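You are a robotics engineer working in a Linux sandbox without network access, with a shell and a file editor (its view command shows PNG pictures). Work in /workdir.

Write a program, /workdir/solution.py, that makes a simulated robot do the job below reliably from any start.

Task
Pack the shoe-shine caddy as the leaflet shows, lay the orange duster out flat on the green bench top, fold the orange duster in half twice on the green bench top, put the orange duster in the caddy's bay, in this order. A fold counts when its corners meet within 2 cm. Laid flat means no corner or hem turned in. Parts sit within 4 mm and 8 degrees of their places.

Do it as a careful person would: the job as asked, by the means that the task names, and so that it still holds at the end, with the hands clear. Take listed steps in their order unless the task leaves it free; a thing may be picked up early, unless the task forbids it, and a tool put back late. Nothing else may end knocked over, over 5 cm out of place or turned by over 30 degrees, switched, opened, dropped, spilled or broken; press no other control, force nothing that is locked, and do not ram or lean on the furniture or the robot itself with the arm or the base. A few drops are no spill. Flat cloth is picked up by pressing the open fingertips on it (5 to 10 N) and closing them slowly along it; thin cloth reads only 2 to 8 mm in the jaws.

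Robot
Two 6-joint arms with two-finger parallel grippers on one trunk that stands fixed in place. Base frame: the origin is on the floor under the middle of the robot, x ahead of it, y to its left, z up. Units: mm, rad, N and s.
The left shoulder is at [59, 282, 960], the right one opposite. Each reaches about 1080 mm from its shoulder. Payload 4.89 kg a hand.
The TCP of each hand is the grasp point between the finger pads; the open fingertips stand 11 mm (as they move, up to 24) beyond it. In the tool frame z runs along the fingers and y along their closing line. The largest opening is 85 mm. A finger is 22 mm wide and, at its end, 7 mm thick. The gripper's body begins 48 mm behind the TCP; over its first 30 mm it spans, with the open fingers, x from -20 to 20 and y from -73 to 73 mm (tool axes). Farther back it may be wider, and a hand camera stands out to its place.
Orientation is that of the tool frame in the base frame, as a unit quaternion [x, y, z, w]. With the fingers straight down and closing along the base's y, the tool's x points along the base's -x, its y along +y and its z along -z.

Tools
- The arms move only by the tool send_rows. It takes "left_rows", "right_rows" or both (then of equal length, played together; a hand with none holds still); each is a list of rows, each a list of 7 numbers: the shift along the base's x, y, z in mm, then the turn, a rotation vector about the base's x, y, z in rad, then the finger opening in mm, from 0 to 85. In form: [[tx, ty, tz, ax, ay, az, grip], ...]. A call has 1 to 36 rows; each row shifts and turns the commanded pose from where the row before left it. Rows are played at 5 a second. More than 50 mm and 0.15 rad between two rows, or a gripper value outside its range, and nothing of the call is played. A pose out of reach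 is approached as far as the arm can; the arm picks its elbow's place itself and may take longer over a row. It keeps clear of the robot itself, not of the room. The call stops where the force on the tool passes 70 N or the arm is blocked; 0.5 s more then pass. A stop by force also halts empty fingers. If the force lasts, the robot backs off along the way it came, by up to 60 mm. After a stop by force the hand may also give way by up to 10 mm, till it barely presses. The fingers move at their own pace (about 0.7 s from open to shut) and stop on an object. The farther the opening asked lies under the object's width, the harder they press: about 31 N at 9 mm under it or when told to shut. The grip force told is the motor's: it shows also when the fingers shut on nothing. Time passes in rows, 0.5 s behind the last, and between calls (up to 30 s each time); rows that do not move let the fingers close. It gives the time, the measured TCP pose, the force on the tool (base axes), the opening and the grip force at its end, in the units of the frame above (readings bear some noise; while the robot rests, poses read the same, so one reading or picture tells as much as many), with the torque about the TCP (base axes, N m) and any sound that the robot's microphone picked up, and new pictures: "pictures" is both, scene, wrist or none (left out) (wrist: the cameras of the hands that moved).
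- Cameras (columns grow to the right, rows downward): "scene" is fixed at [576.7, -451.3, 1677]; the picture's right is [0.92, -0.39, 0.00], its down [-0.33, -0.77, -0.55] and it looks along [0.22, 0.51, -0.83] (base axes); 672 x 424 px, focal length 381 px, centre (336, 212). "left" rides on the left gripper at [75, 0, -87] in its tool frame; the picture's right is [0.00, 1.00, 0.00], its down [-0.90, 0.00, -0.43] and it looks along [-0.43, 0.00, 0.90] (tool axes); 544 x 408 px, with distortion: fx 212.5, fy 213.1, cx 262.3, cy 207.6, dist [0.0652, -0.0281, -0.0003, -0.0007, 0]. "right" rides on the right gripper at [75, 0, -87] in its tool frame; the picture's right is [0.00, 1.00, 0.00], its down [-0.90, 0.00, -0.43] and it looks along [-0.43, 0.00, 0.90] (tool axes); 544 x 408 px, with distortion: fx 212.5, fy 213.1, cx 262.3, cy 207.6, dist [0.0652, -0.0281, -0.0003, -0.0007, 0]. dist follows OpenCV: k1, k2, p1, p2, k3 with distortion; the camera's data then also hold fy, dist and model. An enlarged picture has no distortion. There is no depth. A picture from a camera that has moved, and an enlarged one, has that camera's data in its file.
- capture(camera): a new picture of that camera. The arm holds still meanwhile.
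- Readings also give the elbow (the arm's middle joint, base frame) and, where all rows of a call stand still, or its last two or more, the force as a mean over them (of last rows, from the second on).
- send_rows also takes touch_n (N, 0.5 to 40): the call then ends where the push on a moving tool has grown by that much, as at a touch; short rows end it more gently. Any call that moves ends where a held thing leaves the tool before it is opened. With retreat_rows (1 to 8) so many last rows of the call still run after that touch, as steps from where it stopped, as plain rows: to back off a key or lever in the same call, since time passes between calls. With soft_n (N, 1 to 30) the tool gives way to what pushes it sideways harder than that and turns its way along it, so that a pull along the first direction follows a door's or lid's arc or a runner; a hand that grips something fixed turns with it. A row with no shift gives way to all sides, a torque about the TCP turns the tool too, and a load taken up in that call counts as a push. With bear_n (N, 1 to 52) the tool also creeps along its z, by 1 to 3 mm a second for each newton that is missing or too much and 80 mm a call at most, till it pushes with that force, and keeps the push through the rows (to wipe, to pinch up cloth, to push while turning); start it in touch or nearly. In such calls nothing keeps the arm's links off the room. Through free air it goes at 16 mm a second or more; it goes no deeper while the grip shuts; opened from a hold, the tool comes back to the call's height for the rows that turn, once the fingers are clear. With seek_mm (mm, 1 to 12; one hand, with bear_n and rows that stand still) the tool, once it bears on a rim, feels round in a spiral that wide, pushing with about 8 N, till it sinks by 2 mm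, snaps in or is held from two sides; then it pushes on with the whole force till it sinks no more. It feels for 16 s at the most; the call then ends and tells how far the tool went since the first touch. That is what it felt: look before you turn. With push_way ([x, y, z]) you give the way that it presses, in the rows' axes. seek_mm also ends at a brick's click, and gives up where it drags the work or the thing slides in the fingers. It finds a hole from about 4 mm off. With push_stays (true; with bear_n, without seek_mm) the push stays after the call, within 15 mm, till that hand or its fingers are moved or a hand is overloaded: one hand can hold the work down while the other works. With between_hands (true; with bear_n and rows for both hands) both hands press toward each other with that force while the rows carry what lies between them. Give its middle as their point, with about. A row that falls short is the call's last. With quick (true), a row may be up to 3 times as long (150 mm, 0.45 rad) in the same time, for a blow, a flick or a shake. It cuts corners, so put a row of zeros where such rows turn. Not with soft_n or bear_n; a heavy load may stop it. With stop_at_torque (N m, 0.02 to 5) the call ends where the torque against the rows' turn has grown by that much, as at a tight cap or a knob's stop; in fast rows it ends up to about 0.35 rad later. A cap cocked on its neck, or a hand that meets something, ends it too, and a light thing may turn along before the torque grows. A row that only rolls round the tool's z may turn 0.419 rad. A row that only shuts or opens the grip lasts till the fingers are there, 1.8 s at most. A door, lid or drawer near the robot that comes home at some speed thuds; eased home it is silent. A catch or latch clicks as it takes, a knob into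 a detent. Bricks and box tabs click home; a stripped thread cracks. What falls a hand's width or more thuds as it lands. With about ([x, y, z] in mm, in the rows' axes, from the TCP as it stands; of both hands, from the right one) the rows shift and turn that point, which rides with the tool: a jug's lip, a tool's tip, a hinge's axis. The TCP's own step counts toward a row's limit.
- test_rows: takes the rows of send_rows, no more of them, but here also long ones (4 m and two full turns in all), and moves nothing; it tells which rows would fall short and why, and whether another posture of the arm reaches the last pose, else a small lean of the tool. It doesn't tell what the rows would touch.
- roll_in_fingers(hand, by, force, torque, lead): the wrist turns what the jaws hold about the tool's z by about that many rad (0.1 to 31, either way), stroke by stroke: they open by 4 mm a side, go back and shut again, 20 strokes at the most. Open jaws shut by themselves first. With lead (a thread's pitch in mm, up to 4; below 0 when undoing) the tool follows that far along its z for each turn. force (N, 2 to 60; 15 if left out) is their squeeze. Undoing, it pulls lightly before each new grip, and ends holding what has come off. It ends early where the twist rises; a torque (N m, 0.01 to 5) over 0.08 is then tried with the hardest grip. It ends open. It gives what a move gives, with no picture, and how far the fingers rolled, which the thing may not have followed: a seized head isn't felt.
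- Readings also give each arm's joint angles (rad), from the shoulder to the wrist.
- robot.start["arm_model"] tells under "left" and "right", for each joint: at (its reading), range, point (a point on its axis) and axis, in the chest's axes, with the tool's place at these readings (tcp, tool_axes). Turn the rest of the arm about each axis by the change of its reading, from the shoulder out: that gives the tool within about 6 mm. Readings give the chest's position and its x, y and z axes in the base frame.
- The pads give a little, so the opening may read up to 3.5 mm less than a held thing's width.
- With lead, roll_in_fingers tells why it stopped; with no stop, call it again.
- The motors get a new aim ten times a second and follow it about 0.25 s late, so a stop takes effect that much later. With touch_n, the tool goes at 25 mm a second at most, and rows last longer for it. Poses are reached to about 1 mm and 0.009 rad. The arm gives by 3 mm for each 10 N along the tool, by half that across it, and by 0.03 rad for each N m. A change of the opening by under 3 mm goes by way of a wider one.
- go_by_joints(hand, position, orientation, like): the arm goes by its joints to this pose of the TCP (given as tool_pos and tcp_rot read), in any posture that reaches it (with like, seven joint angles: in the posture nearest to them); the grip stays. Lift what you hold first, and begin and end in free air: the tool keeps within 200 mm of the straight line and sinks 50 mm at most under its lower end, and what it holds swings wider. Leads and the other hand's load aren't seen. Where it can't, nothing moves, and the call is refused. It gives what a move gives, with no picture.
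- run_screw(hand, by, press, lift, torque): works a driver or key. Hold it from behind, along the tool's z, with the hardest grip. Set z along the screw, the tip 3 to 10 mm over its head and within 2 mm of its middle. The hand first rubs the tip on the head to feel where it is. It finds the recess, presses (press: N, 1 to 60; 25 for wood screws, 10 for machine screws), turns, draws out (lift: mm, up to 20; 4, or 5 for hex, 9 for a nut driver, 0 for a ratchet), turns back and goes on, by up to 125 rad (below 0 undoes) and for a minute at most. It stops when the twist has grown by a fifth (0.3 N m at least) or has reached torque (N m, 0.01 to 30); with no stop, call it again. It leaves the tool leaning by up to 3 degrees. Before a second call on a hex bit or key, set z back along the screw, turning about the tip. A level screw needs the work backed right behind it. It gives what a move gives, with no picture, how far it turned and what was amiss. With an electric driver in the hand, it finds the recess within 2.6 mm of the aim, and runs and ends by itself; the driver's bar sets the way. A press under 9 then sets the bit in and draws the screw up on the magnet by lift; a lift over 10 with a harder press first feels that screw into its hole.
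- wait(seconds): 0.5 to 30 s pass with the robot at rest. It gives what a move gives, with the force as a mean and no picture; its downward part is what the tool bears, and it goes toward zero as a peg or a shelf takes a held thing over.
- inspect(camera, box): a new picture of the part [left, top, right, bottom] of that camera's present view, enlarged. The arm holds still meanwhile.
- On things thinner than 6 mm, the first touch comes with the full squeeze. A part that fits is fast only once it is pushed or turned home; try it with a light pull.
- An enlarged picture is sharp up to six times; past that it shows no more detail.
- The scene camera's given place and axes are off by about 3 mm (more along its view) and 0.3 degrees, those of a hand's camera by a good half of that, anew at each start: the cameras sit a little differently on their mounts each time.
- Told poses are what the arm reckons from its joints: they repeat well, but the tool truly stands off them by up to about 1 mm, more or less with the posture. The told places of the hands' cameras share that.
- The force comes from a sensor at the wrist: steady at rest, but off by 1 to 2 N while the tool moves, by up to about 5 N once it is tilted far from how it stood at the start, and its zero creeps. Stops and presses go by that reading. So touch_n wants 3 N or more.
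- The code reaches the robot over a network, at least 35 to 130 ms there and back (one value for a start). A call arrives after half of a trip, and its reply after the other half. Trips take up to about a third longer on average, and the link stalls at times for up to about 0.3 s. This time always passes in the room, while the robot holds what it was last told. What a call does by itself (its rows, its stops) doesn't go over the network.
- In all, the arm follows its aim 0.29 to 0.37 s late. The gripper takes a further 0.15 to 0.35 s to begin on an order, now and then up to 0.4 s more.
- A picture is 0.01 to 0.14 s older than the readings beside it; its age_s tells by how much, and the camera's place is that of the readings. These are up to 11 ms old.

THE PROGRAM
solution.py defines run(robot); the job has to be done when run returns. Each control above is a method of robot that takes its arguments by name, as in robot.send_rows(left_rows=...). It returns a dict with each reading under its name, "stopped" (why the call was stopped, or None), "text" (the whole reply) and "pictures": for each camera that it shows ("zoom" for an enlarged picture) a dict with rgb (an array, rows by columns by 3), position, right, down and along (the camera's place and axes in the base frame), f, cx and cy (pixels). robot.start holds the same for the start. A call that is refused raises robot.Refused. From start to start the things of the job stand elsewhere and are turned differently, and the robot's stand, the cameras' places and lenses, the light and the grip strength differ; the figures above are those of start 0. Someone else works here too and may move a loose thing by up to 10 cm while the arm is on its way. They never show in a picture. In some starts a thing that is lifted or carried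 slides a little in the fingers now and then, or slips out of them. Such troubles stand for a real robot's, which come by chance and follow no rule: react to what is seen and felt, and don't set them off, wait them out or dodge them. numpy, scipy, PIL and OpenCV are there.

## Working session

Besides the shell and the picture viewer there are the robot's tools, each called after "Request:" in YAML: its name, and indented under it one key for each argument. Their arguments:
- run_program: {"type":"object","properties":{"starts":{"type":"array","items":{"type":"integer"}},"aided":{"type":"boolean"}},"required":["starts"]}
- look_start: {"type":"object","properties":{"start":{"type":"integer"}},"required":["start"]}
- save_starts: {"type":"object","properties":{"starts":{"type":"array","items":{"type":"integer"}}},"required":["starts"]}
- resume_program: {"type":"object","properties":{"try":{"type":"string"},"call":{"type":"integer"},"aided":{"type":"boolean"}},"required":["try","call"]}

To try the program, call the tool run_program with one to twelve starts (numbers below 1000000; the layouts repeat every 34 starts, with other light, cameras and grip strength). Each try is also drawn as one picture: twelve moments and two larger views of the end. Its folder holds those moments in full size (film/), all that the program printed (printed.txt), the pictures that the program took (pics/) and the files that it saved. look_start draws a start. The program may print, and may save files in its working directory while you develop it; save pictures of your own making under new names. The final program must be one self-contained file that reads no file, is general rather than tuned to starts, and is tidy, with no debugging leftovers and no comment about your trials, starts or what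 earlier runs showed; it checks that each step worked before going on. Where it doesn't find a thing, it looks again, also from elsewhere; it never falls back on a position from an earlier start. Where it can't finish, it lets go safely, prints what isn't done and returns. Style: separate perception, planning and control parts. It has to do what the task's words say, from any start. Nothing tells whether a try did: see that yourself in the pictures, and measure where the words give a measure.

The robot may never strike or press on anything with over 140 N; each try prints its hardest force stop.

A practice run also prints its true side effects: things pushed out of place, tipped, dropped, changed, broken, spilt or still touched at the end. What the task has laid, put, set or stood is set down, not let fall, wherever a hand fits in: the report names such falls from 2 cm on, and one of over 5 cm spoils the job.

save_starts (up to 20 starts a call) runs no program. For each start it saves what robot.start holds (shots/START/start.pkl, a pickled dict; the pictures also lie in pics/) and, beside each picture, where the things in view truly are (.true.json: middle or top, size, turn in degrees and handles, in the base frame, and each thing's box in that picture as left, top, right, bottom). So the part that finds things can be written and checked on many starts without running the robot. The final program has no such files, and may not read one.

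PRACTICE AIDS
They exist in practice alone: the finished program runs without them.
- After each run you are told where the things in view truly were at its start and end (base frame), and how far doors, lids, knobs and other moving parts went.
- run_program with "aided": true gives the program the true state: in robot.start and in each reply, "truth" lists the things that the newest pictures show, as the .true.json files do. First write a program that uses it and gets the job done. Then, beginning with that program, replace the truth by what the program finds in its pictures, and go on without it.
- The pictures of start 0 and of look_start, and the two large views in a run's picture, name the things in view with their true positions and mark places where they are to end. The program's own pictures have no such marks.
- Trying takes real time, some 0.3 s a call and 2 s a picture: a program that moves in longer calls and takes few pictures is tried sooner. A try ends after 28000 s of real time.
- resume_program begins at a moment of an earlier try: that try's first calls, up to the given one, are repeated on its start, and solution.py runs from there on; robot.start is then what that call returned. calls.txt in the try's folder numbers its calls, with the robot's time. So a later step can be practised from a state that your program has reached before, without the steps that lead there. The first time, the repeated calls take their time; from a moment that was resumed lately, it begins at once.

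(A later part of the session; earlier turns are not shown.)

```bash
cd /workdir && cat src/a_head.py src/b_geom.py src/b_shapes.py
```

```text
"""Pack the shoe-shine caddy, spread the duster, fold it twice and put it in the bay.

Layout of this file: known shapes, geometry, perception, planning, control, the job.
Lengths are in mm, angles in rad, all in the robot's base frame unless said otherwise.
"""
import itertools
from dataclasses import dataclass, field, replace
from functools import cached_property, lru_cache

import cv2
import numpy as np
from scipy import ndimage, optimize
from scipy.spatial.transform import Rotation

HANDS = ("left", "right")
UP = np.array([0.0, 0.0, 1.0])
BENCH_Z = 740.0


# ======================================================================================
# Geometry
# ======================================================================================

FINGERS_DOWN = np.diag([-1.0, 1.0, -1.0, 1.0])


def other(hand):
    return HANDS[1 - HANDS.index(hand)]


def unit(v):
    v = np.asarray(v, float)
    return v / max(np.linalg.norm(v), 1e-9)


def heading(angle):
    return np.array([np.cos(angle), np.sin(angle)])


def angle_of(v):
    return float(np.arctan2(v[1], v[0]))


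def left_of(v):
    return np.array([-v[1], v[0]])


def wrap(angle, period=2 * np.pi):
    return (angle + period / 2) % period - period / 2


def at(xy, z):
    return np.array([xy[0], xy[1], z], float)


def turn2(angle):
    c, s = np.cos(angle), np.sin(angle)
    return np.array([[c, -s], [s, c]])


def frame_at(pos=(0, 0, 0), yaw=0.0, turn=(0, 0, 0)):
    """A frame as a 4 x 4 matrix: turned by yaw, then by the rotation vector turn."""
    frame = np.eye(4)
    frame[:2, :2] = turn2(yaw)
    frame[:3, :3] = cv2.Rodrigues(np.array(turn, float))[0] @ frame[:3, :3]
    frame[:3, 3] = pos
    return frame


def out_of(frame, points):
    return np.asarray(points, float) @ frame[:3, :3].T + frame[:3, 3]


def into(frame, points):
    return (np.asarray(points, float) - frame[:3, 3]) @ frame[:3, :3]


def yaw_of(frame):
    return angle_of(frame[:2, 0])


def nudged(frame, x, y, yaw=0.0):
    """The frame shifted along the bench and turned about the vertical through its origin."""
    turned = frame_at(frame[:3, 3] + [x, y, 0], yaw)
    turned[:3, :3] = turned[:3, :3] @ frame[:3, :3]
    return turned


@dataclass(frozen=True)
class Prism:
    """An upright prism over a rounded rectangle, in the frame of the thing it belongs to."""
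    half_length: float
    half_width: float
    low: float
    high: float
    rounding: float = 0.0
    middle: tuple = (0.0, 0.0)

    @staticmethod
    def disc(radius, low, high, middle=(0.0, 0.0)):
        return Prism(radius, radius, low, high, radius, middle)

    @staticmethod
    def box(xs, ys, zs):
        return Prism(np.ptp(xs) / 2, np.ptp(ys) / 2, *zs, 0.0, (np.mean(xs), np.mean(ys)))

    @cached_property
    def core(self):
        return np.array([self.half_length, self.half_width]) - self.rounding

    def rim(self, z):
        count = 32 if self.rounding else 4
        ways = heading((np.arange(count) + 0.5) * 2 * np.pi / count).T
        return np.c_[self.middle + ways * self.rounding + np.sign(ways) * self.core, np.full(count, z)]

    @property
    def corners(self):
        return np.vstack([self.rim(self.low), self.rim(self.high)])

    def side_distance(self, points):
        beyond = np.abs(points[..., :2] - self.middle) - self.core
        return (np.linalg.norm(np.maximum(beyond, 0), axis=-1) + np.minimum(beyond.max(-1), 0)
                - self.rounding)

    def distance(self, points):
        side = self.side_distance(points)
        upright = np.maximum(self.low - points[..., 2], points[..., 2] - self.high)
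        return (np.hypot(np.maximum(side, 0), np.maximum(upright, 0))
                + np.minimum(np.maximum(side, upright), 0))


@dataclass(frozen=True)
class Pose:
    """A pose of the TCP: turned by yaw about the vertical, then leant.

    At yaw 0 the jaws close along y and the camera is on the robot's side. lean is the
    level way in which the fingers point, its length the angle from straight down.
    """
    pos: np.ndarray
    yaw: float = 0.0
    lean: np.ndarray = field(default_factory=lambda: np.zeros(2))

    @cached_property
    def frame(self):
        return frame_at(self.pos, self.yaw, (self.lean[1], -self.lean[0], 0.0)) @ FINGERS_DOWN

    @property
    def rot(self):
        return self.frame[:3, :3]

    @staticmethod
    def from_rot(pos, rot, yaw_near=0.0):
        lean = unit(rot[:2, 2]) * np.arccos(np.clip(-rot[2, 2], -1, 1))
        upright = Rotation.from_rotvec([-lean[1], lean[0], 0.0]).as_matrix() @ rot
        yaw = yaw_near + wrap(angle_of(-upright[:2, 0]) - yaw_near)
        return Pose(np.array(pos, float), yaw, lean)

    def moved(self, shift):
        return replace(self, pos=self.pos + shift)

    def at_height(self, z):
        return replace(self, pos=at(self.pos, z))

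    def toward(self, other, share):
        return Pose(self.pos + share * (other.pos - self.pos),
                    self.yaw + share * (other.yaw - self.yaw),
                    self.lean + share * (other.lean - self.lean))

    def turn_to(self, other):
        """An upper bound of the angle turned on the way to the other pose."""
        return float(np.hypot(other.yaw - self.yaw, np.linalg.norm(other.lean - self.lean)))


class View:
    """A picture with the camera that took it."""

    def __init__(self, picture, mount=np.eye(4)):
        """mount is the camera's true frame within the frame that the picture tells."""
        self.rgb = np.ascontiguousarray(picture["rgb"])
        told = frame_at(picture["position"])
        told[:3, :3] = np.array([picture[k] for k in ("right", "down", "along")]).T
        self.frame = told @ mount
        self.origin, self.axes = self.frame[:3, 3], self.frame[:3, :3].T
        self.hidden = np.zeros(self.rgb.shape[:2], np.uint8)
        self.focal = np.array([picture["f"], picture.get("fy", picture["f"])], float)
        self.centre = np.array([picture["cx"], picture["cy"]], float) - 0.5
        self.dist = np.array(picture.get("dist", np.zeros(5)), float)
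        self.size = np.array(self.rgb.shape[1::-1])

    def project(self, points):
        """Pixels of base-frame points; those out of the lens's field land far outside."""
        local = (np.asarray(points, float) - self.origin) @ self.axes.T
        depth = np.maximum(local[..., 2], 1e-3)
        x, y = local[..., 0] / depth, local[..., 1] / depth
        r2 = np.minimum(x * x + y * y, 2.6)
        k1, k2, p1, p2, k3 = self.dist
        radial = 1 + r2 * (k1 + r2 * (k2 + r2 * k3))
        x, y = np.clip(x, -5, 5), np.clip(y, -5, 5)
        bent = np.stack([x * radial + 2 * p1 * x * y + p2 * (r2 + 2 * x * x),
                         y * radial + 2 * p2 * x * y + p1 * (r2 + 2 * y * y)], -1)
        return bent * self.focal + self.centre

    def on_plane(self, pixels, z):
        """Base-frame points where the pixels' rays meet the level plane at height z."""
        pixels = np.asarray(pixels, float)
        flat = (pixels.reshape(-1, 1, 2) - self.centre) / self.focal
        flat = cv2.undistortPoints(flat, np.eye(3), self.dist).reshape(-1, 2)
        rays = np.c_[flat, np.ones(len(flat))] @ self.axes
        length = (z - self.origin[2]) / np.minimum(rays[:, 2], -1e-3)
        return (self.origin + rays * length[:, None]).reshape(pixels.shape[:-1] + (3,))

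    def sees(self, points, margin=0):
        pixels = self.project(points)
        return np.all((pixels >= margin) & (pixels <= self.size - 1 - margin), -1)

    def cover(self, mask, points):
        """Mark in a mask what the convex body with these corners covers."""
        hull = cv2.convexHull(np.round(self.project(points)).astype(np.int32))
        cv2.fillConvexPoly(mask, hull, 1)
        cv2.polylines(mask, [hull], True, 1, 5)

    def shows(self, points, hidden=None):
        columns, rows = np.moveaxis(np.clip(self.project(points), 0, self.size - 1).astype(int), -1, 0)
        return self.sees(points, 2) & ((self.hidden if hidden is None else hidden)[rows, columns] == 0)

    def sample(self, image, points):
        """The image's values at the pixels of base-frame points, arranged in two axes."""
        pixels = self.project(points).astype(np.float32)
        return cv2.remap(image, pixels[..., 0], pixels[..., 1], cv2.INTER_LINEAR)


class Grid:
    """A level raster over the base frame: rows run along x, columns along y."""

    def __init__(self, low, high, step):
        self.low, self.step = np.array(low, float), step
        self.shape = tuple(np.ceil((np.array(high) - self.low) / step).astype(int))

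    def points(self, z):
        xy = self.place(np.stack(np.indices(self.shape), -1))
        return np.dstack([xy, np.full(self.shape, float(z))])

    def place(self, cells):
        return self.low + np.asarray(cells, float) * self.step

    def cell(self, xy):
        return (np.asarray(xy, float)[..., :2] - self.low) / self.step

    def read(self, image, xy, outside=0.0):
        cells = np.moveaxis(self.cell(xy), -1, 0)
        return ndimage.map_coordinates(image.astype(np.float32), cells, order=1, cval=outside)



# ======================================================================================
# Known shapes and colours
# ======================================================================================

# Brightness, red over green and blue over green: logarithms, counted from the bench's.
COLOURS = {
    "green": (0.0, 0.0, 0.0), "wood": (0.42, 0.32, -0.08), "cream": (0.65, 0.23, 0.15),
    "black": (-1.15, 0.27, 0.17), "brown": (-0.45, 0.82, -0.38), "red": (-0.55, 1.35, 0.14),
    "blue": (-0.45, -0.12, 0.70), "orange": (-0.05, 0.98, -0.72),
}


@dataclass(frozen=True)
class Kind:
    """A kind of part. Its frame is in the middle of its foot; the last piece is its top."""
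    name: str
    colours: tuple
    pieces: tuple
    grips: tuple  # heights over the foot that the fingertips may reach down to
    holes: tuple  # in the caddy's frame

    @property
    def cap(self):
        return self.pieces[-1]

    @property
    def round(self):
        return self.cap.half_length == self.cap.half_width

    @property
    def foot(self):
        return Prism(max(p.half_length for p in self.pieces), max(p.half_width for p in self.pieces),
                     0.0, self.cap.high, self.cap.rounding + 2.0 * self.round)

    @property
    def bulk(self):
        """Prisms that enclose the part, each from the foot up."""
        return [replace(piece, low=0.0, high=piece.high + 1) for piece in self.pieces[-2:]
                if piece is self.cap or piece.half_width > self.cap.half_width]

    def width_at(self, grip):
        return 2 * max(piece.half_width for piece in self.pieces if piece.high > grip)


BRUSH = Kind("buffing brush", ("black", "brown"),
             (Prism(46, 13.5, 0, 16, 3), Prism(47.5, 15, 17, 34.5, 4)), (14,), ((158, 55), (158, -55)))
POT = Kind("cream pot", ("blue", "red"),
           (Prism.disc(17.5, 0, 34), Prism.disc(18, 35, 46.5)), (22, 33), ((103, 86), (103, -86)))
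DAUBER = Kind("dauber", ("black", "brown", "cream"),
              (Prism.disc(12, 0, 15), Prism.disc(12, 36, 40), Prism.disc(9.7, 40, 55.5)), (30, 42),
              ((103, 40), (103, 0), (103, -40)))
TIN = Kind("wax tin", ("black", "brown", "cream"),
           (Prism.disc(25.5, 0, 15), Prism.disc(26, 16, 25.5)), (13,), ((36, 72), (36, 0), (36, -72)))
LEAFLET_ORDER = (BRUSH, POT, DAUBER, TIN)

# The caddy's frame is in the middle of its foot, x running from the bay to the holes.
CADDY_FLOOR, CADDY_TOP = 12.0, 22.0
HOLE_PLAY = 1.0
HOLE_BLOCK = Prism.box((-1, 185), (-120, 120), (0, CADDY_TOP))
BAY_BLOCK = Prism.box((-185, -1), (-120, 120), (0, 36))
BAY = Prism.box((-178, -8), (-113, 113), (0, CADDY_FLOOR))
BAY_WALLS = tuple(Prism.box(xs, ys, (0, 36)) for xs, ys in (
    ((-185, -178), (-120, 120)), ((-8, -1), (-120, 120)),
    ((-185, -1), (-120, -113)), ((-185, -1), (113, 120))))

BENCH_SIZE = np.array([710.0, 1390.0])
LEAFLET_WIDTH, LEAFLET_SLOPE = 420.0, 0.48

FINGER_HALF = 11.0


def fingertip(width):
    """How far the fingertips stand beyond the TCP."""
    return float(np.interp(width, (0, 28, 40, 56, 70, 85), (24, 23.5, 22.3, 20, 16.5, 11)))


def finger_pieces(width):
    """The fingers and the palm, in the tool frame."""
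    tip, pad = fingertip(width), width / 2
    one_side = ((11, (pad, pad + 7), (tip - 37, tip)), (11, (pad, pad + 14), (tip - 38, tip - 7)),
                (14, (pad + 2, pad + 31), (tip - 57, tip - 38)), (19.5, (8, pad + 12), (-90, tip - 46)),
                (9, (pad + 12, max(pad + 29, 62)), (-92, tip - 57)))
    return [Prism.box((-half, half), side * np.array(ys), zs)
            for half, ys, zs in one_side for side in (-1, 1)] + [Prism.box((-18, 18), (-38, 38), (-100, -44))]


WRIST_PIECES = (Prism.disc(38, -230, -92), Prism.box((58, 98), (-15, 15), (-124, -78)),
                Prism.box((-58, -33), (-19, 19), (-129, -78)))
CAMERA_IN_TOOL = np.array([75.0, 0.0, -87.0])
```

```bash
cd /workdir && cat src/c1_see.py src/c3_cloth.py
```

```text
# ======================================================================================
# Perception: colours and outlines
# ======================================================================================

class Sight(View):
    """A view in which each pixel is weighed against the known colours."""

    @cached_property
    def tones(self):
        """Each pixel in the measures of COLOURS."""
        rgb = cv2.GaussianBlur(self.rgb.astype(np.float32), (0, 0), 0.7)
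        red, green, blue = np.moveaxis(rgb, -1, 0)
        bench = (green > 1.1 * red) & (green > 1.06 * blue) & (green > 35)
        base = np.median(rgb[bench], 0) if bench.mean() > 0.01 else np.array([100.0, 125.0, 97.0])
        logs = np.log(rgb + 8) - np.log(base + 8)
        return np.dstack([logs.mean(2), logs[..., 0] - logs[..., 1], logs[..., 2] - logs[..., 1]]
                         ).astype(np.float32)

    @cached_property
    def likeness(self):
        """For each known colour, how surely each pixel is of it, from 0 to 1."""
        odds = {name: np.exp(-0.5 * colour_misfit(self.tones, name)) for name in COLOURS}
        total = sum(odds.values()) + 1e-3
        return {name: (odd / total).astype(np.float32) for name, odd in odds.items()}


def colour_misfit(tones, name):
    """How ill tones fit a colour that shade may darken and gloss may take part of the way to cream."""
    matt = np.float32(COLOURS[name])
    slack = 0.07 + 0.11 * np.hypot(*matt[1:])
    misfits = []
    for gloss in (0.0,) if name in ("wood", "cream", "orange") else (0.0, 0.25, 0.5):
        light, red, blue = np.moveaxis(tones - matt - gloss * (np.float32(COLOURS["cream"]) - matt), -1, 0)
        misfits.append((light / np.where(light < 0, 0.45, 0.3)) ** 2
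                       + (red ** 2 + blue ** 2) / slack ** 2 + 2 * gloss)
    return np.minimum.reduce(misfits)


def colour_map(sights, points, colour):
    """How surely the points are of a colour in every sight that shows them; NaN where none does."""
    maps = [np.where(sight.shows(points), sight.sample(sight.likeness[colour], points), np.nan)
            for sight in sights]
    return np.fmin.reduce(maps)


def search_shape(shown, grid, shape, yaws, allowed=True):
    """Where a flat shape best fills a colour map and its surroundings don't: score, place, yaw."""
    reach = int((np.hypot(shape.half_length, shape.half_width) + 6 * grid.step) / grid.step)
    offsets = (np.stack(np.indices((2 * reach + 1,) * 2), -1) - reach) * grid.step
    seen, shown = np.isfinite(shown).astype(np.float32), np.nan_to_num(shown).astype(np.float32)

    def mean_over(kernel):
        kernel = (kernel / kernel.sum()).astype(np.float32)
        total, share = (cv2.filter2D(image, -1, kernel, borderType=cv2.BORDER_CONSTANT)
                        for image in (shown, seen))
        return total / np.maximum(share, 0.7)

    best = (-1.0, None, 0.0)
    for yaw in yaws:
        beyond = shape.side_distance(offsets @ turn2(yaw)) / grid.step
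        score = np.where(allowed, mean_over(beyond < -0.5) - mean_over((beyond > 1) & (beyond < 5)), -1.0)
        cell = np.unravel_index(score.argmax(), score.shape)
        if score[cell] > best[0]:
            best = (float(score[cell]), grid.place(cell), yaw)
    return best


def line_points(view, frame, corners, hidden):
    """Points along the convex outline of some corners, and its outward normals in the picture."""
    pixels = view.project(out_of(frame, corners))
    hull = cv2.convexHull(pixels.astype(np.float32), returnPoints=False)[:, 0]
    ends = np.roll(hull, -1)
    sides = pixels[ends] - pixels[hull]
    lengths = np.linalg.norm(sides, axis=1)
    run = np.r_[0, np.cumsum(lengths)]
    marks = np.arange(0.5, run[-1], max(4.0, run[-1] / 160))
    side = np.searchsorted(run, marks) - 1
    share = ((marks - run[side]) / lengths[side])[:, None]
    points = corners[hull[side]] * (1 - share) + corners[ends[side]] * share
    normals = sides[side, ::-1] * [1, -1] / lengths[side, None]
    shown = view.shows(out_of(frame, points), hidden)
    return points[shown], normals[shown]


def outline_points(view, frame, pieces, rims=()):
    """What the view should show of a thing's outlines: those of its pieces and of some flat rims."""
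    lines = [line_points(view, frame, rim, view.hidden) for rim in rims]
    hidden = view.hidden.copy()
    eye = into(frame, view.origin)
    for piece in sorted(pieces, key=lambda piece: piece.distance(eye)):
        lines.append(line_points(view, frame, piece.corners, hidden))
        view.cover(hidden, out_of(frame, piece.corners))
    return [np.vstack(column) for column in zip(*lines)]


def nearest_edges(view, places, normals, reach):
    """The pixels where the colour changes most, up to reach mm along each normal, and mm a pixel."""
    scale = np.maximum((places - view.origin) @ view.axes[2], 1.0) / view.focal[0]
    steps = np.linspace(-1, 1, 41)
    probes = steps * (reach / scale + 1.0)[:, None]
    pixels = (view.project(places)[:, None] + probes[..., None] * normals[:, None]).astype(np.float32)
    roots = cv2.GaussianBlur(np.sqrt(view.rgb.astype(np.float32) + 8), (0, 0), 0.9)
    change = np.gradient(cv2.remap(roots, pixels[..., 0], pixels[..., 1], cv2.INTER_CUBIC), axis=1)
    change = ndimage.gaussian_filter1d(change, 1.5, axis=1)
    strength = np.abs(change.mean(2)) + 3 * change.std(2)
    best = (strength * (1 - 0.5 * steps ** 2)).argmax(1)
    return pixels[np.arange(len(best)), best], scale


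def fit_outlines(views, frame_for, spread, pieces, rims=(), reaches=(4.0, 2.5, 1.5, 1.5)):
    """Fit a thing's outlines to the views. frame_for(values, view) is its frame for some values,
    which are expected within spread of zero. Gives the values and the share of outline found."""
    values, spread = np.zeros(len(spread)), np.array(spread, float)
    for reach in reaches:
        found = []
        for view in views:
            frame = frame_for(values, view)
            points, normals = outline_points(view, frame, pieces, rims)
            if len(points):
                found.append((view, points, normals, *nearest_edges(view, out_of(frame, points), normals, reach)))
        if sum(len(one[1]) for one in found) < 15:
            return values, 0.0

        def gaps(values):
            return np.concatenate([np.sum((view.project(out_of(frame_for(values, view), points)) - pixels)
                                          * normals, 1) * scale for view, points, normals, pixels, scale in found])

        def misfits(values):
            gap = gaps(values) / (0.3 * reach)
            return np.r_[0.5 * np.sign(gap) * np.sqrt(np.log1p(gap ** 2)), values / spread]

        values = optimize.least_squares(misfits, values, x_scale=spread, max_nfev=20).x
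    return values, float(np.mean(np.abs(gaps(values)) < np.maximum(np.concatenate([one[4] for one in found]), 0.8)))

# ======================================================================================
# Perception: the duster
# ======================================================================================

def log_colour(rgb):
    return np.log(rgb.astype(np.float32) + 8.0)


def orangeness(rgb):
    """Above zero on the duster, below it on the green bench; half-way at the border."""
    rgb = rgb.astype(np.float32)
    return (rgb[..., 0] - 1.1 * rgb[..., 1]) / (rgb[..., 0] + rgb[..., 1] + 20.0)


@dataclass
class Corner:
    """A sharp tip of the duster's outline. Its two sides run from it in the outline's sense."""
    tip: np.ndarray
    before: np.ndarray
    after: np.ndarray
    score: float

    @property
    def inward(self):
        return unit(self.before + self.after)


def trace_outline(mask, grid):
    """The largest outline of a mask, anticlockwise in the base frame, a point each mm."""
    contours, _ = cv2.findContours(mask.astype(np.uint8), cv2.RETR_EXTERNAL, cv2.CHAIN_APPROX_NONE)
    if not contours:
        return None
    line = grid.place(max(contours, key=cv2.contourArea)[:, 0, ::-1])
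    if len(line) < 50:
        return None
    line = ndimage.gaussian_filter1d(line, 1.0, axis=0, mode="wrap")
    if cv2.contourArea(line.astype(np.float32), True) < 0:
        line = line[::-1]
    line = np.vstack([line, line[:1]])
    run = np.r_[0, np.cumsum(np.linalg.norm(np.diff(line, axis=0), axis=1))]
    marks = np.arange(0, run[-1], 1.0)
    return np.c_[np.interp(marks, run, line[:, 0]), np.interp(marks, run, line[:, 1])]


def fit_line(points):
    """A point of the line, its way from the first point to the last, and the misfit."""
    middle = points.mean(0)
    _, spread, axes = np.linalg.svd(points - middle, full_matrices=False)
    way = axes[0] * np.sign((points[-1] - points[0]) @ axes[0])
    return middle, way, spread[1] / np.sqrt(len(points))


def cross2(a, b):
    return a[..., 0] * b[..., 1] - a[..., 1] * b[..., 0]


def find_corners(outline):
    """The outline's tips, best first: sharp, square ones with straight sides score near 1."""
    count = len(outline)
    back, forth = np.roll(outline, 9, 0) - outline, np.roll(outline, -9, 0) - outline
    bend = np.pi - np.arctan2(cross2(forth, back), np.sum(forth * back, 1)) % (2 * np.pi)
    peaks = (bend == ndimage.maximum_filter1d(bend, 19, mode="wrap")) & (bend > 0.6)
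    corners = []
    for i in np.flatnonzero(peaks):
        sides = [outline[(i + sense * np.arange(4, 46)) % count] for sense in (-1, 1)]
        (a, way_a, _), (b, way_b, _) = [fit_line(side[:16]) for side in sides]
        if cross2(way_b, way_a) < 0.25:
            continue
        tip = a + way_a * cross2(b - a, way_b) / cross2(way_a, way_b)
        (_, before, misfit_a), (_, after, misfit_b) = [fit_line(side) for side in sides]
        opening = np.arctan2(cross2(after, before), after @ before)
        blunt = max(np.linalg.norm(outline - tip, axis=1).min() - 1.0, 0.0)
        skew = (opening - np.pi / 2) / (0.3 if opening > np.pi / 2 else 0.5)
        flaws = skew ** 2 + (blunt / 1.5) ** 2 + (misfit_a ** 2 + misfit_b ** 2) / 1.2 ** 2
        corners.append(Corner(tip if blunt < 3 else outline[i], before, after, float(1 / (1 + flaws))))
    return sorted(corners, key=lambda corner: -corner.score)
```

```bash
cd /workdir && cat src/c2_things.py
```

```text
# ======================================================================================
# Perception: the bench, the caddy, the leaflet and the parts
# ======================================================================================

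@dataclass(eq=False)
class Part:
    kind: Kind
    colour: str
    frame: np.ndarray = None  # None while it is not known where the part is
    hole: tuple = None
    packed: bool = False

    @property
    def name(self):
        return f"{self.colour} {self.kind.name}"


@dataclass
class Scene:
    """What is known of the things on the bench."""
    parts: list
    caddy: np.ndarray = None
    bench: np.ndarray = None  # its front right corner
    leaflet: list = field(default_factory=list)

    @property
    def loose(self):
        return [part for part in self.parts if not part.packed]

    def on_bench(self, xy, margin=0.0):
        return np.all((xy > self.bench + margin) & (xy < self.bench + BENCH_SIZE - margin), -1)

    def seat(self, part):
        """The frame of a part that sits in its hole."""
        return self.caddy @ frame_at(at(part.hole, CADDY_FLOOR), np.pi / 2)

    def things(self, but=None):
        """What stands on the bench, as frames with prisms."""
        things = list(self.leaflet)
        if self.caddy is not None:
            things += [(self.caddy, piece) for piece in (HOLE_BLOCK, BAY, *BAY_WALLS)]
        for part in self.parts:
            frame = self.seat(part) if part.packed else part.frame
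            if part is not but and frame is not None:
                things += [(frame, piece) for piece in part.kind.bulk]
        return things

    def obstacles(self, but=None):
        """The things, the bench and the walls that may stand at its right end and behind it."""
        far = 3000.0
        room = [Prism.box((-far, far), (-far, far), (-far, 0))]
        if self.bench is not None:
            room += [Prism.box((-far, far), (-far, self.bench[1] - 120), (0, far)),
                     Prism.box((self.bench[0] + BENCH_SIZE[0], far), (-far, far), (0, far))]
        return self.things(but) + [(frame_at(BENCH_Z * UP), piece) for piece in room]


def largest_patch(mask):
    labels, count = ndimage.label(mask)
    return labels == 1 + np.bincount(labels.ravel())[1:].argmax() if count else mask


def green_area(sights, grid):
    """The part of the bench that the sights show, with all that stands on it."""
    maps = [colour_map([sight], grid.points(BENCH_Z), "green") for sight in sights]
    green = largest_patch(ndimage.binary_opening(np.fmax.reduce(maps) > 0.6, iterations=2))
    area = np.zeros(grid.shape, np.uint8)
    if green.any():
        cv2.fillConvexPoly(area, cv2.convexHull(np.argwhere(green)[:, ::-1].astype(np.int32)), 1)
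    return area > 0


def find_bench(sights):
    """The bench's front right corner."""
    grid = Grid((100, -1000), (1500, 1100), 4.0)
    cells = np.argwhere(green_area(sights, grid))
    return grid.place(np.percentile(cells, 0.3, axis=0)) if len(cells) else None


def find_caddy(sight):
    """The caddy's frame and the share of its outlines that the sight bears out, or None."""
    grid = Grid((100, -800), (1400, 900), 5.0)
    wood = colour_map([sight], grid.points(BENCH_Z + CADDY_TOP), "wood")
    whole = Prism(185, 120, 0, 0)
    score, xy, yaw = search_shape(wood, grid, whole, np.arange(0, np.pi, np.pi / 36), green_area([sight], grid))
    if score < 0.3:
        return None
    fits = [fit_caddy([sight], frame_at(at(xy, BENCH_Z), wrap(yaw + turn)), (12.0, 8.0, 5.0, 3.0))
            for turn in (0, np.pi)]
    return max(fits, key=lambda fit: fit[1])


def read_dots(sights, scene):
    """Give each part the hole whose floor bears its colour."""
    patch = np.stack(np.indices((5, 5)), -1) * 2.0 - 4.0
    for kind in LEAFLET_ORDER:
        parts = [part for part in scene.parts if part.kind is kind]
        floors = [out_of(scene.caddy, np.dstack([patch + hole, np.full((5, 5), CADDY_FLOOR)]))
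                  for hole in kind.holes]
        votes = [[sum(np.nansum(colour_map([sight], floor, part.colour)) for sight in sights)
                  for floor in floors] for part in parts]
        for i, j in zip(*optimize.linear_sum_assignment(votes, maximize=True)):
            parts[i].hole = kind.holes[j]


def find_leaflet(sight, scene):
    """The leaflet and its stand as obstacles, from the line along which it meets the bench."""
    grid = Grid(scene.bench + 10, scene.bench + BENCH_SIZE - 10, 3.0)
    white = largest_patch(ndimage.binary_opening(colour_map([sight], grid.points(BENCH_Z), "cream") > 0.5))
    columns = np.flatnonzero(white.any(0))
    if len(columns) * grid.step < 200:
        return []
    front = grid.place(np.c_[white.argmax(0)[columns], columns])
    foot = max((front[np.abs((front - a) @ left_of(unit(b - a))) < 4]
                for a, b in itertools.combinations(front[::8], 2)), key=len)
    _, way, _ = fit_line(foot)
    half = max(np.ptp(foot @ way) / 2, LEAFLET_WIDTH - np.ptp(foot @ way) / 2) + 3
    frame = frame_at(at((foot[0] + foot[-1]) / 2, BENCH_Z), angle_of(way) - np.pi / 2)
    return [(frame @ frame_at(turn=(0, LEAFLET_SLOPE, 0)), Prism.box((0, 90), (-half, half), (0, 305))),
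            (frame, Prism.box((95, 200), (-half, half), (0, 170)))]


def hole_rims():
    rims = []
    for kind in LEAFLET_ORDER:
        foot = kind.foot
        length, width = foot.half_length + HOLE_PLAY, foot.half_width + HOLE_PLAY
        for hole in kind.holes:
            shape = Prism.disc(width, 0, 0, hole) if kind.round else Prism(width, length, 0, 0, 0, hole)
            rims.append(shape.rim(CADDY_TOP))
    return rims


def fit_caddy(sights, caddy, reaches=(4.0, 2.5, 1.5)):
    values, found = fit_outlines(sights, lambda values, _: nudged(caddy, *values), (8, 8, 0.05),
                                 (HOLE_BLOCK, BAY_BLOCK), hole_rims(), reaches)
    return nudged(caddy, *values), found


def fit_mount(sights, caddy):
    """How a hand's camera truly sits, from several sights of the caddy; also the caddy's frame."""
    def frame_for(values, sight):
        seen = sight.frame @ frame_at(values[3:6], turn=values[6:])
        return sight.frame @ np.linalg.inv(seen) @ nudged(caddy, *values[:3])

    values, found = fit_outlines(sights, frame_for, (8, 8, 0.05, 2, 2, 3, 0.003, 0.003, 0.003),
                                 (HOLE_BLOCK, BAY_BLOCK), hole_rims(), (6.0, 4.0, 2.5, 1.5, 1.5))
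    return frame_at(values[3:6], turn=values[6:]), nudged(caddy, *values[:3]), found


def fit_part(sights, kind, frame):
    values, found = fit_outlines(sights, lambda values, _: nudged(frame, *values),
                                 (6, 6, 1e-4 if kind.round else 0.15), kind.pieces)
    return nudged(frame, *values), found


def top_colour(kind, colour):
    return "wood" if kind is DAUBER else colour


def body_votes(sights, frame):
    """For each colour of dauber, how much of it shows below the tip of the dauber at this frame."""
    points = out_of(frame, np.array([Prism.disc(6, 0, 0).rim(z)[::4] for z in range(6, 36, 4)]))
    votes = np.zeros(len(DAUBER.colours))
    for sight in sights:
        hidden = sight.hidden.copy()
        sight.cover(hidden, out_of(frame, DAUBER.cap.corners))
        shown = sight.shows(points, hidden)
        votes += [sight.sample(sight.likeness[colour], points)[shown].sum() for colour in DAUBER.colours]
    return dict(zip(DAUBER.colours, votes / (votes.sum() + 20)))


def find_parts(sights, scene):
    """Look for the loose parts whose place is not known, the large ones first."""
    grid = Grid(scene.bench, scene.bench + BENCH_SIZE, 2.0)

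    def find_top(kind, colour):
        points = grid.points(BENCH_Z + kind.cap.high)
        low = grid.points(BENCH_Z + 10)
        free = np.all([piece.distance(into(frame, low)) > 6 for frame, piece in scene.things()] + others, 0)
        shown = colour_map(sights, points, colour)
        if kind is TIN:
            shown = np.where(np.isnan(shown), shown, ndimage.grey_closing(np.nan_to_num(shown), 5))
        yaws = [0.0] if kind.round else np.arange(0, np.pi, np.pi / 24)
        score, xy, yaw = search_shape(shown, grid, kind.cap, yaws, free)
        if score < 0.55:
            return None
        near = sorted(sights, key=lambda sight: np.linalg.norm(sight.origin[:2] - xy))[:3]
        frame, _ = fit_part(near, kind, frame_at(at(xy, BENCH_Z), yaw))
        others.append(kind.foot.distance(into(frame, low)) > 6)
        return frame

    others = [scene.on_bench(grid.points(0)[..., :2], 8)]
    for kind in (BRUSH, TIN, POT):
        for part in scene.loose:
            if part.kind is kind and part.frame is None:
                part.frame = find_top(kind, part.colour)
    daubers = [part for part in scene.loose if part.kind is DAUBER and part.frame is None]
    frames = [frame for frame in (find_top(DAUBER, "wood") for _ in daubers) if frame is not None]
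    if frames:
        votes = np.array([[vote[part.colour] for part in daubers]
                          for vote in (body_votes(sights, frame) for frame in frames)])
        for i, j in zip(*optimize.linear_sum_assignment(votes, maximize=True)):
            daubers[j].frame = frames[i] if votes[i, j] > 0.3 else None


def top_shown(sight, kind, colour, frame):
    """How much of a part's top shows at this frame; None where the sight does not reach it."""
    shares = np.array([0.15, 0.4, 0.85])[:, None, None]
    points = out_of(frame, kind.cap.rim(0) * shares + kind.cap.high * UP)
    shown = colour_map([sight], points, top_colour(kind, colour))
    return float(np.nanmean(shown)) if np.isfinite(shown).mean() > 0.6 else None


def fit_held(sight, kind, pose, hold):
    """How a part sits in the jaws now, given as its frame in the tool frame, as hold is."""
    def slid(values):
        return frame_at(values[:3], turn=(0, values[3], 0)) @ hold

    values, found = fit_outlines([sight], lambda values, _: pose.frame @ slid(values),
                                 (2, 0.5, 2, 0.05), kind.pieces, reaches=(6.0, 4.0, 2.5, 1.5))
    return slid(values), found
```

```bash
cd /workdir && cat src/d_arm.py src/e_plan.py
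```

```text
# ======================================================================================
# Planning: the arms' reach
# ======================================================================================

class Arm:
    """Closed-form kinematics of one arm, in the elbow-up posture that it starts in."""

    def __init__(self, start, hand):
        model = start["arm_model"][hand]
        points = np.array(model["point"]) + np.array(start["chest position"])
        axes = np.array(model["axis"], float)
        self.side = axes[0, 2]
        self.base = points[0]
        across = unit(axes[1]) * self.side

        def span(a, b):
            step = points[b] - points[a]
            return np.linalg.norm(step - (step @ across) * across)

        self.upper, self.fore, self.wrist_drop = span(1, 3), span(3, 4), 100.0
        self.offset = (points[5] - points[0]) @ across
        tool_z = np.array(model["tool_axes"])[2]
        tcp = np.array(model["tcp"]) + np.array(start["chest position"])
        self.tool = (tcp - points[5]) @ tool_z
        self.limits = np.array(model["range"])[[0, 1, 3, 4, 5, 6]]

    def solve(self, pose):
        """Joint angles and joint places for a pose, or None where it is out of reach."""
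        rot = pose.rot
        wrist = pose.pos - self.tool * rot[:, 2]
        level = (wrist - self.base)[:2] * [1, self.side]
        radius = np.linalg.norm(level)
        if radius < self.offset + 20:
            return None
        pan = angle_of(level) - np.arcsin(self.offset / radius)
        out = np.array([np.cos(pan), self.side * np.sin(pan), 0.0])
        across = np.array([-np.sin(pan), self.side * np.cos(pan), 0.0])
        pitch = np.arctan2(-rot[:, 2] @ out, -rot[2, 2])
        link = np.cos(pitch) * out - np.sin(pitch) * UP
        knuckle = wrist - self.wrist_drop * link
        ahead, height = (knuckle - self.base) @ out, knuckle[2] - self.base[2]
        reach = np.hypot(ahead, height)
        cosine = (reach ** 2 - self.upper ** 2 - self.fore ** 2) / (2 * self.upper * self.fore)
        if abs(cosine) > 1:
            return None
        elbow = np.arccos(cosine)
        lift = np.arctan2(ahead, height) - np.arctan2(self.fore * np.sin(elbow),
                                                      self.upper + self.fore * cosine)
        roll = self.side * np.arctan2(np.cross(-link, rot[:, 0]) @ rot[:, 2], -link @ rot[:, 0])
        unleant = pan - self.side * pose.yaw
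        joints = np.array([pan, lift, elbow, lift + elbow - pitch,
                           np.arccos(np.clip(rot[:, 2] @ across, -1, 1)),
                           unleant + wrap(roll - unleant)])
        bend = self.base + self.upper * (np.sin(lift) * out + np.cos(lift) * UP)
        places = [self.base + self.offset * across, bend + self.offset * across, bend,
                  knuckle - self.offset * across, knuckle, wrist]
        return joints, np.array(places)

    def reaches(self, pose):
        solved = self.solve(pose)
        if solved is None:
            return False
        spare = np.array([0.05, 0.05, 0.0, 0.05, 0.2, 0.05])
        joints = solved[0]
        within = (joints > self.limits[:, 0] + spare) & (joints < self.limits[:, 1] - spare)
        return bool(within.all() and 0.2 < joints[2] < self.limits[2, 1] - 0.12)

    def pose_from(self, reading, hand):
        """The TCP's pose in a reading, its yaw counted the way the last joint is wound."""
        joints = reading[hand + "_joint angles"]
        rot = Rotation.from_quat(reading[hand + "_tcp_rot"]).as_matrix()
        return Pose.from_rot(reading[hand + "_tool_pos"], rot, self.side * (joints[0] - joints[6]))



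# ======================================================================================
# Planning: clearance, looks, ways and grasps
# ======================================================================================

LINK_RADII = (62.0, 48.0, 48.0, 48.0)


def skin(piece, spacing):
    """Points over a prism's surface."""
    halves = (piece.half_length, piece.half_width)
    xs, ys, zs = [np.linspace(a, b, 2 + int((b - a) / spacing)) for a, b in
                  [(-half, half) for half in halves] + [(piece.low, piece.high)]]
    points = np.stack(np.meshgrid(xs, ys, zs), -1).reshape(-1, 3)
    outer = np.any(np.abs(points[:, :2]) >= halves, 1) | np.isin(points[:, 2], (piece.low, piece.high))
    points = points[outer]
    if piece.rounding == piece.half_length:
        radius = np.maximum(np.linalg.norm(points[:, :2], axis=1, keepdims=True), piece.rounding)
        points[:, :2] *= piece.rounding / radius
    return points + at(piece.middle, 0)


@lru_cache
def hand_skin(width):
    fingers = finger_pieces(width)
    return np.vstack([skin(piece, 8) for piece in fingers[:4]]
                     + [skin(piece, 18) for piece in (*fingers[4:], *WRIST_PIECES)])


def clearance(arm, pose, width, obstacles, load=None):
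    """The least gap, up to 40 mm, between the obstacles and the hand, its load or the arm."""
    if not arm.reaches(pose):
        return -np.inf
    hand = hand_skin(round(width))
    hand = out_of(pose.frame, hand if load is None else np.vstack([hand, load]))
    joints = arm.solve(pose)[1][1:]
    links = np.linspace(joints[:-1], joints[1:], 8)
    points = np.vstack([hand, links.reshape(-1, 3)])
    radii = np.r_[np.zeros(len(hand)), np.tile(LINK_RADII, 8)]
    gap = 40.0
    for frame, piece in obstacles:
        low = points[:, 2] - radii < frame[2, 3] + piece.high + gap
        if low.any():
            gap = min(gap, (piece.distance(into(frame, points[low])) - radii[low]).min())
    return gap


def parked_pose(arm):
    return Pose(at(arm.base[:2] + (330, -60 * arm.side), 1120), 0.0)


def robot_obstacles(arm):
    """The trunk, and the other arm where it is parked."""
    other_side = sorted(arm.side * np.array([290, 700]))
    return [(np.eye(4), Prism.box((-200, 130), (-480, 480), (0, 960))),
            (np.eye(4), Prism.box((-200, 500), other_side, (1060, 1700)))]


def hover(arm, pose):
    """The pose from which the hand goes straight down to this one, or None."""
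    return next((above for above in (pose.moved(rise * UP) for rise in (65, 45, 30)) if arm.reaches(above)), None)


def strain(arm, pose):
    """A cost for standing near the end of the arm's reach or of the wrist's roll."""
    joints = arm.solve(pose)[0]
    return 20 * max(0.6 - joints[2], 0) + 2 * max(abs(joints[5]) - 2.2, 0) + 10 * max(0.5 - np.sin(joints[4]), 0)


def wound(arm, pose):
    """The pose with its yaw counted so that the wrist's roll is within its range."""
    pan = angle_of(pose.pos - arm.base)
    return replace(pose, yaw=pan + wrap(pose.yaw - pan + 0.25 * arm.side) - 0.25 * arm.side)


def plan_look(arm, target, distance, obstacles, turn=0.0):
    """A pose from which the hand's camera sees a point from above, or as steeply as it can."""
    outward = unit((target - arm.base)[:2])
    for lean in sorted(np.arange(-0.6, 1.3, 0.06), key=abs):
        pose = Pose(np.zeros(3), angle_of(outward) + turn, lean * outward)
        pose = pose.moved(target - pose.rot @ (CAMERA_IN_TOOL + distance * unit((-0.06, 0, 1))))
        if clearance(arm, pose, 85, obstacles) > 25 and strain(arm, pose) < 4:
            return pose
    return None


def stations(start, way):
    """Closely spaced poses along a way."""
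    for a, b in zip([start, *way], way):
        count = 1 + int(max(np.linalg.norm(b.pos - a.pos) / 25, a.turn_to(b) / 0.15))
        yield from (a.toward(b, (i + 1) / count) for i in range(count))


def way_is_clear(arm, start, way, width, obstacles, load=None, margin=12.0):
    """Whether a way keeps the margin, or at least what its ends have."""
    margin = min(margin, *(clearance(arm, end, width, obstacles, load) - 1 for end in (start, way[-1])))
    return all(clearance(arm, pose, width, obstacles, load) > max(margin, -5) for pose in stations(start, way))


def hub_pose(arm, start, goal):
    """A pose in free air between two others, half-way out from the shoulder."""
    middle = start.toward(goal, 0.5)
    return Pose(at(arm.base[:2] + 520 * unit((middle.pos - arm.base)[:2]), 1060), middle.yaw)


def plan_way(arm, start, goal, width, obstacles):
    """Poses that lead the empty hand to the goal; the simplest clear way, or None."""
    highest = max(start.pos[2], goal.pos[2])
    ways = [[goal]] if min(start.pos[2], goal.pos[2]) > BENCH_Z + 150 else []
    for z in (highest, highest + 60, highest + 160):
        ways.append([start.at_height(z), goal.at_height(z), goal])
    hub = hub_pose(arm, start, goal)
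    for rise in (80.0, 0.0):
        ways.append([start.moved(rise * UP), hub, goal.moved(rise * UP), goal])
        ways.append([start.moved(rise * UP), hub_pose(arm, start, start), hub_pose(arm, goal, goal),
                     goal.moved(rise * UP), goal])
    return next((way for way in ways if way_is_clear(arm, start, way, width, obstacles, margin=20)), None)


def plan_carry(arm, start, goal, width, obstacles, load):
    """Poses that carry a load to the goal, keeping it upright and no higher than needed; or None."""
    def level(z, pull):
        leans = [turn2(-pose.yaw) @ pose.lean for pose in (start, goal)]
        for share in np.linspace(0, 1, 5 + int(abs(goal.yaw - start.yaw) / 0.3)):
            pose = start.toward(goal, share)
            xy = pose.pos[:2] + pull * np.sin(np.pi * share) * unit((arm.base - pose.pos)[:2])
            pose = Pose(at(xy, z), pose.yaw, turn2(pose.yaw) @ (leans[0] + share * (leans[1] - leans[0])))
            if 0 < share < 1 or arm.reaches(pose):
                yield pose

    lowest = max(start.pos[2], goal.pos[2])
    for rise, pull in itertools.product((0, 20, 45, 90), (0, 80, -80, 180)):
        way = [*level(lowest + rise, pull), goal]
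        if way_is_clear(arm, start, way, width, obstacles, load):
            return way
    return None


@dataclass(frozen=True)
class Grasp:
    """How a hand holds an upright part: the jaws close level, the fingers lean along them by pitch."""
    hand: str
    kind: Kind
    pitch: float
    grip: float
    shift: float = 0.0  # from the part's middle, along the hand's heading

    @property
    def width(self):
        return self.kind.width_at(self.grip)

    def pose(self, frame, yaw):
        depth = np.clip((self.kind.cap.high - self.grip) / 2, 6, 14)
        height = self.grip + depth * np.cos(self.pitch) + FINGER_HALF * abs(np.sin(self.pitch))
        pose = Pose(frame[:3, 3] + at(self.shift * heading(yaw), height), yaw, self.pitch * heading(yaw))
        return pose.moved((depth - fingertip(self.width)) * pose.rot[:, 2])

    @property
    def hold(self):
        """The part's frame in the tool frame."""
        return np.linalg.inv(self.pose(np.eye(4), 0.0).frame)


@dataclass
class Stand:
    """A hand at a part that stands, to take it up or to let it go."""
    grasp: Grasp
    frame: np.ndarray
    pose: Pose
    opening: float
    tip: float
    cost: float


def tipped(pose, frame, angle):
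    """The pose changed so that a brush, instead of sitting at this frame, leans half-way in its slot."""
    if not angle:
        return pose
    edge = out_of(frame, (0, -np.sign(angle) * BRUSH.foot.half_width, 0))
    lifted = edge + 4 * UP + 0.4 * np.sign(angle) * frame[:3, 1]
    turn = frame_at(lifted, turn=angle * frame[:3, 0]) @ frame_at(-edge) @ pose.frame
    return Pose.from_rot(turn[:3, 3], turn[:3, :3], pose.yaw)


def plan_stands(arm, grasp, frame, obstacles, gaps, tips=(0.0,)):
    """The ways in which a grasp fits at a frame, best first. gaps are the wished-for gaps between
    each pad and the part, the widest first; tips are the angles that the part may lean by."""
    yaws = yaw_of(frame) + np.arange(0, 2 * np.pi, np.pi / 12 if grasp.kind.round else np.pi)
    near = [(where, piece) for where, piece in obstacles if piece.distance(into(where, frame[:3, 3])) < 330]
    tall = [(where, piece) for where, piece in near if where[2, 3] + piece.high > frame[2, 3] + grasp.grip - 1]
    stands = []
    for yaw, tip in itertools.product(yaws, tips):
        pose = wound(arm, tipped(grasp.pose(frame, yaw), frame, tip))
        if not (arm.reaches(pose) and hover(arm, pose)):
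            continue
        for narrowed, gap in enumerate(gaps):
            opening = grasp.width + 2 * gap
            if clearance(arm, pose, opening, near) > 2.2:
                room = clearance(arm, pose, opening, tall)
                cost = (max(9 - room, 0) ** 2 / 4 + 2 * narrowed + 3 * grasp.pitch ** 2 + 120 * abs(tip)
                        + abs(grasp.shift) / 15 + (grasp.hand == "left") + strain(arm, pose))
                stands.append(Stand(grasp, frame, pose, opening, tip, cost))
                break
    return sorted(stands, key=lambda stand: stand.cost)


def load_points(hold, kind):
    return out_of(hold, skin(kind.foot, 12))


@dataclass
class Transfer:
    """A part's trip in one hand, to its seat or to a spot where it can be taken up anew."""
    pick: Stand
    put: Stand
    seats: bool

    @property
    def cost(self):
        return self.pick.cost + self.put.cost + 0.6 * abs(self.put.pose.yaw - self.pick.pose.yaw)


class TransferPlanner:
    """Finds the next trip of a part toward its seat."""

    PITCHES = (0.0, 0.25, -0.25, 0.45, -0.45, 0.62, -0.62, 0.8, -0.8, 1.0, -1.0)
    PICK_GAPS, PUT_GAPS = (11.0, 7.0, 4.0), (4.0, 2.5)

    def __init__(self, arms, scene, part):
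        self.arms, self.scene, self.part = arms, scene, part
        self.obstacles = {hand: scene.obstacles(but=part) + robot_obstacles(arms[hand]) for hand in HANDS}
        shifts = (0.0,) if part.kind.round else (0.0, 30.0)
        self.grasps = [Grasp(hand, part.kind, pitch, grip, -shift * np.sign(pitch)) for pitch in self.PITCHES
                       for hand in HANDS for grip in part.kind.grips for shift in shifts if pitch or not shift]
        self.picks = lru_cache(lambda grasp: self.stands(grasp, part.frame, self.PICK_GAPS))
        self.seats = lru_cache(lambda grasp: self.stands(grasp, scene.seat(part), self.PUT_GAPS, seated=True))

    def stands(self, grasp, frame, gaps, seated=False):
        tips = np.arange(-12, 13) * 0.025 if seated and not grasp.kind.round else (0.0,)
        return plan_stands(self.arms[grasp.hand], grasp, frame, self.obstacles[grasp.hand], gaps, tips)

    def can_carry(self, trip):
        grasp = trip.pick.grasp
        arm = self.arms[grasp.hand]
        return plan_carry(arm, hover(arm, trip.pick.pose), hover(arm, trip.put.pose), grasp.width,
                          self.obstacles[grasp.hand], load_points(grasp.hold, grasp.kind)) is not None

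    def best_of(self, trips, tries):
        return next(filter(self.can_carry, sorted(trips, key=lambda trip: trip.cost)[:tries]), None)

    def direct(self):
        trips = []
        for grasp in self.grasps:
            if not trips or 6 * grasp.pitch ** 2 < min(trip.cost for trip in trips):
                trips += [Transfer(pick, put, True) for pick in self.picks(grasp)[:8]
                          for put in self.seats(grasp)[:8]]
        return self.best_of(trips, 20)

    def spots(self):
        """Free spots to stand the part on: the roomiest by the caddy's right side, then the bay."""
        scene = self.scene
        spots = out_of(scene.caddy, Grid((-180, -340), (120, -170), 30.0).points(0).reshape(-1, 3))
        spots = spots[scene.on_bench(spots[:, :2], 55)]
        room = np.min([piece.distance(into(frame, spots + 10 * UP))
                       for frame, piece in scene.things(but=self.part)], 0)
        roomy = [i for i in np.argsort(-room)[:6] if room[i] > self.part.kind.foot.half_length + 10]
        in_bay = [out_of(scene.caddy, at(BAY.middle, CADDY_FLOOR) + (0, y, 0)) for y in (0, -35, 35)]
        return [*spots[roomy], *([] if self.part.kind is DAUBER else in_bay)]

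    def by_relay(self):
        """The first of two trips, and the cost of both."""
        def cheapest(stands_for):
            grasps = [grasp for grasp in self.grasps if stands_for(grasp)]
            return sorted(grasps, key=lambda grasp: stands_for(grasp)[0].cost)[:5]

        firsts, seconds = cheapest(self.picks), cheapest(self.seats)
        best, best_cost = None, np.inf
        if not (firsts and seconds):
            return best, best_cost
        yaws = [0.0] if self.part.kind.round else np.arange(0, np.pi, np.pi / 6)
        for spot in self.spots():
            for frame in (frame_at(spot, yaw) for yaw in yaws):
                onward = [pick.cost + self.seats(grasp)[0].cost for grasp in seconds
                          for pick in self.stands(grasp, frame, self.PICK_GAPS)[:1]]
                trips = [Transfer(pick, put, False) for grasp in firsts if onward
                         for put in self.stands(grasp, frame, self.PUT_GAPS)[:4] for pick in self.picks(grasp)[:4]]
                trip = self.best_of([trip for trip in trips if trip.cost + min(onward) < best_cost - 3], 3)
                if trip:
                    best, best_cost = trip, trip.cost + min(onward)
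        return best, best_cost

    def plan(self):
        direct = self.direct()
        if direct and direct.cost < 22:
            return direct
        relay, cost = self.by_relay()
        return relay if relay and (direct is None or cost + 12 < direct.cost) else direct


def choose_next(arms, scene, parts):
    """Of the parts of one step, that which would be hardest to seat after the others."""
    def cost(part, others_first):
        copies = {one: replace(one, packed=one.packed or (others_first and one in parts and one is not part))
                  for one in scene.parts}
        planner = TransferPlanner(arms, replace(scene, parts=list(copies.values())), copies[part])
        return min((stand.cost for grasp in planner.grasps for stand in planner.seats(grasp)[:1]), default=1e3)

    return max(parts, key=lambda part: cost(part, True) - cost(part, False)) if len(parts) > 1 else parts[0]
```

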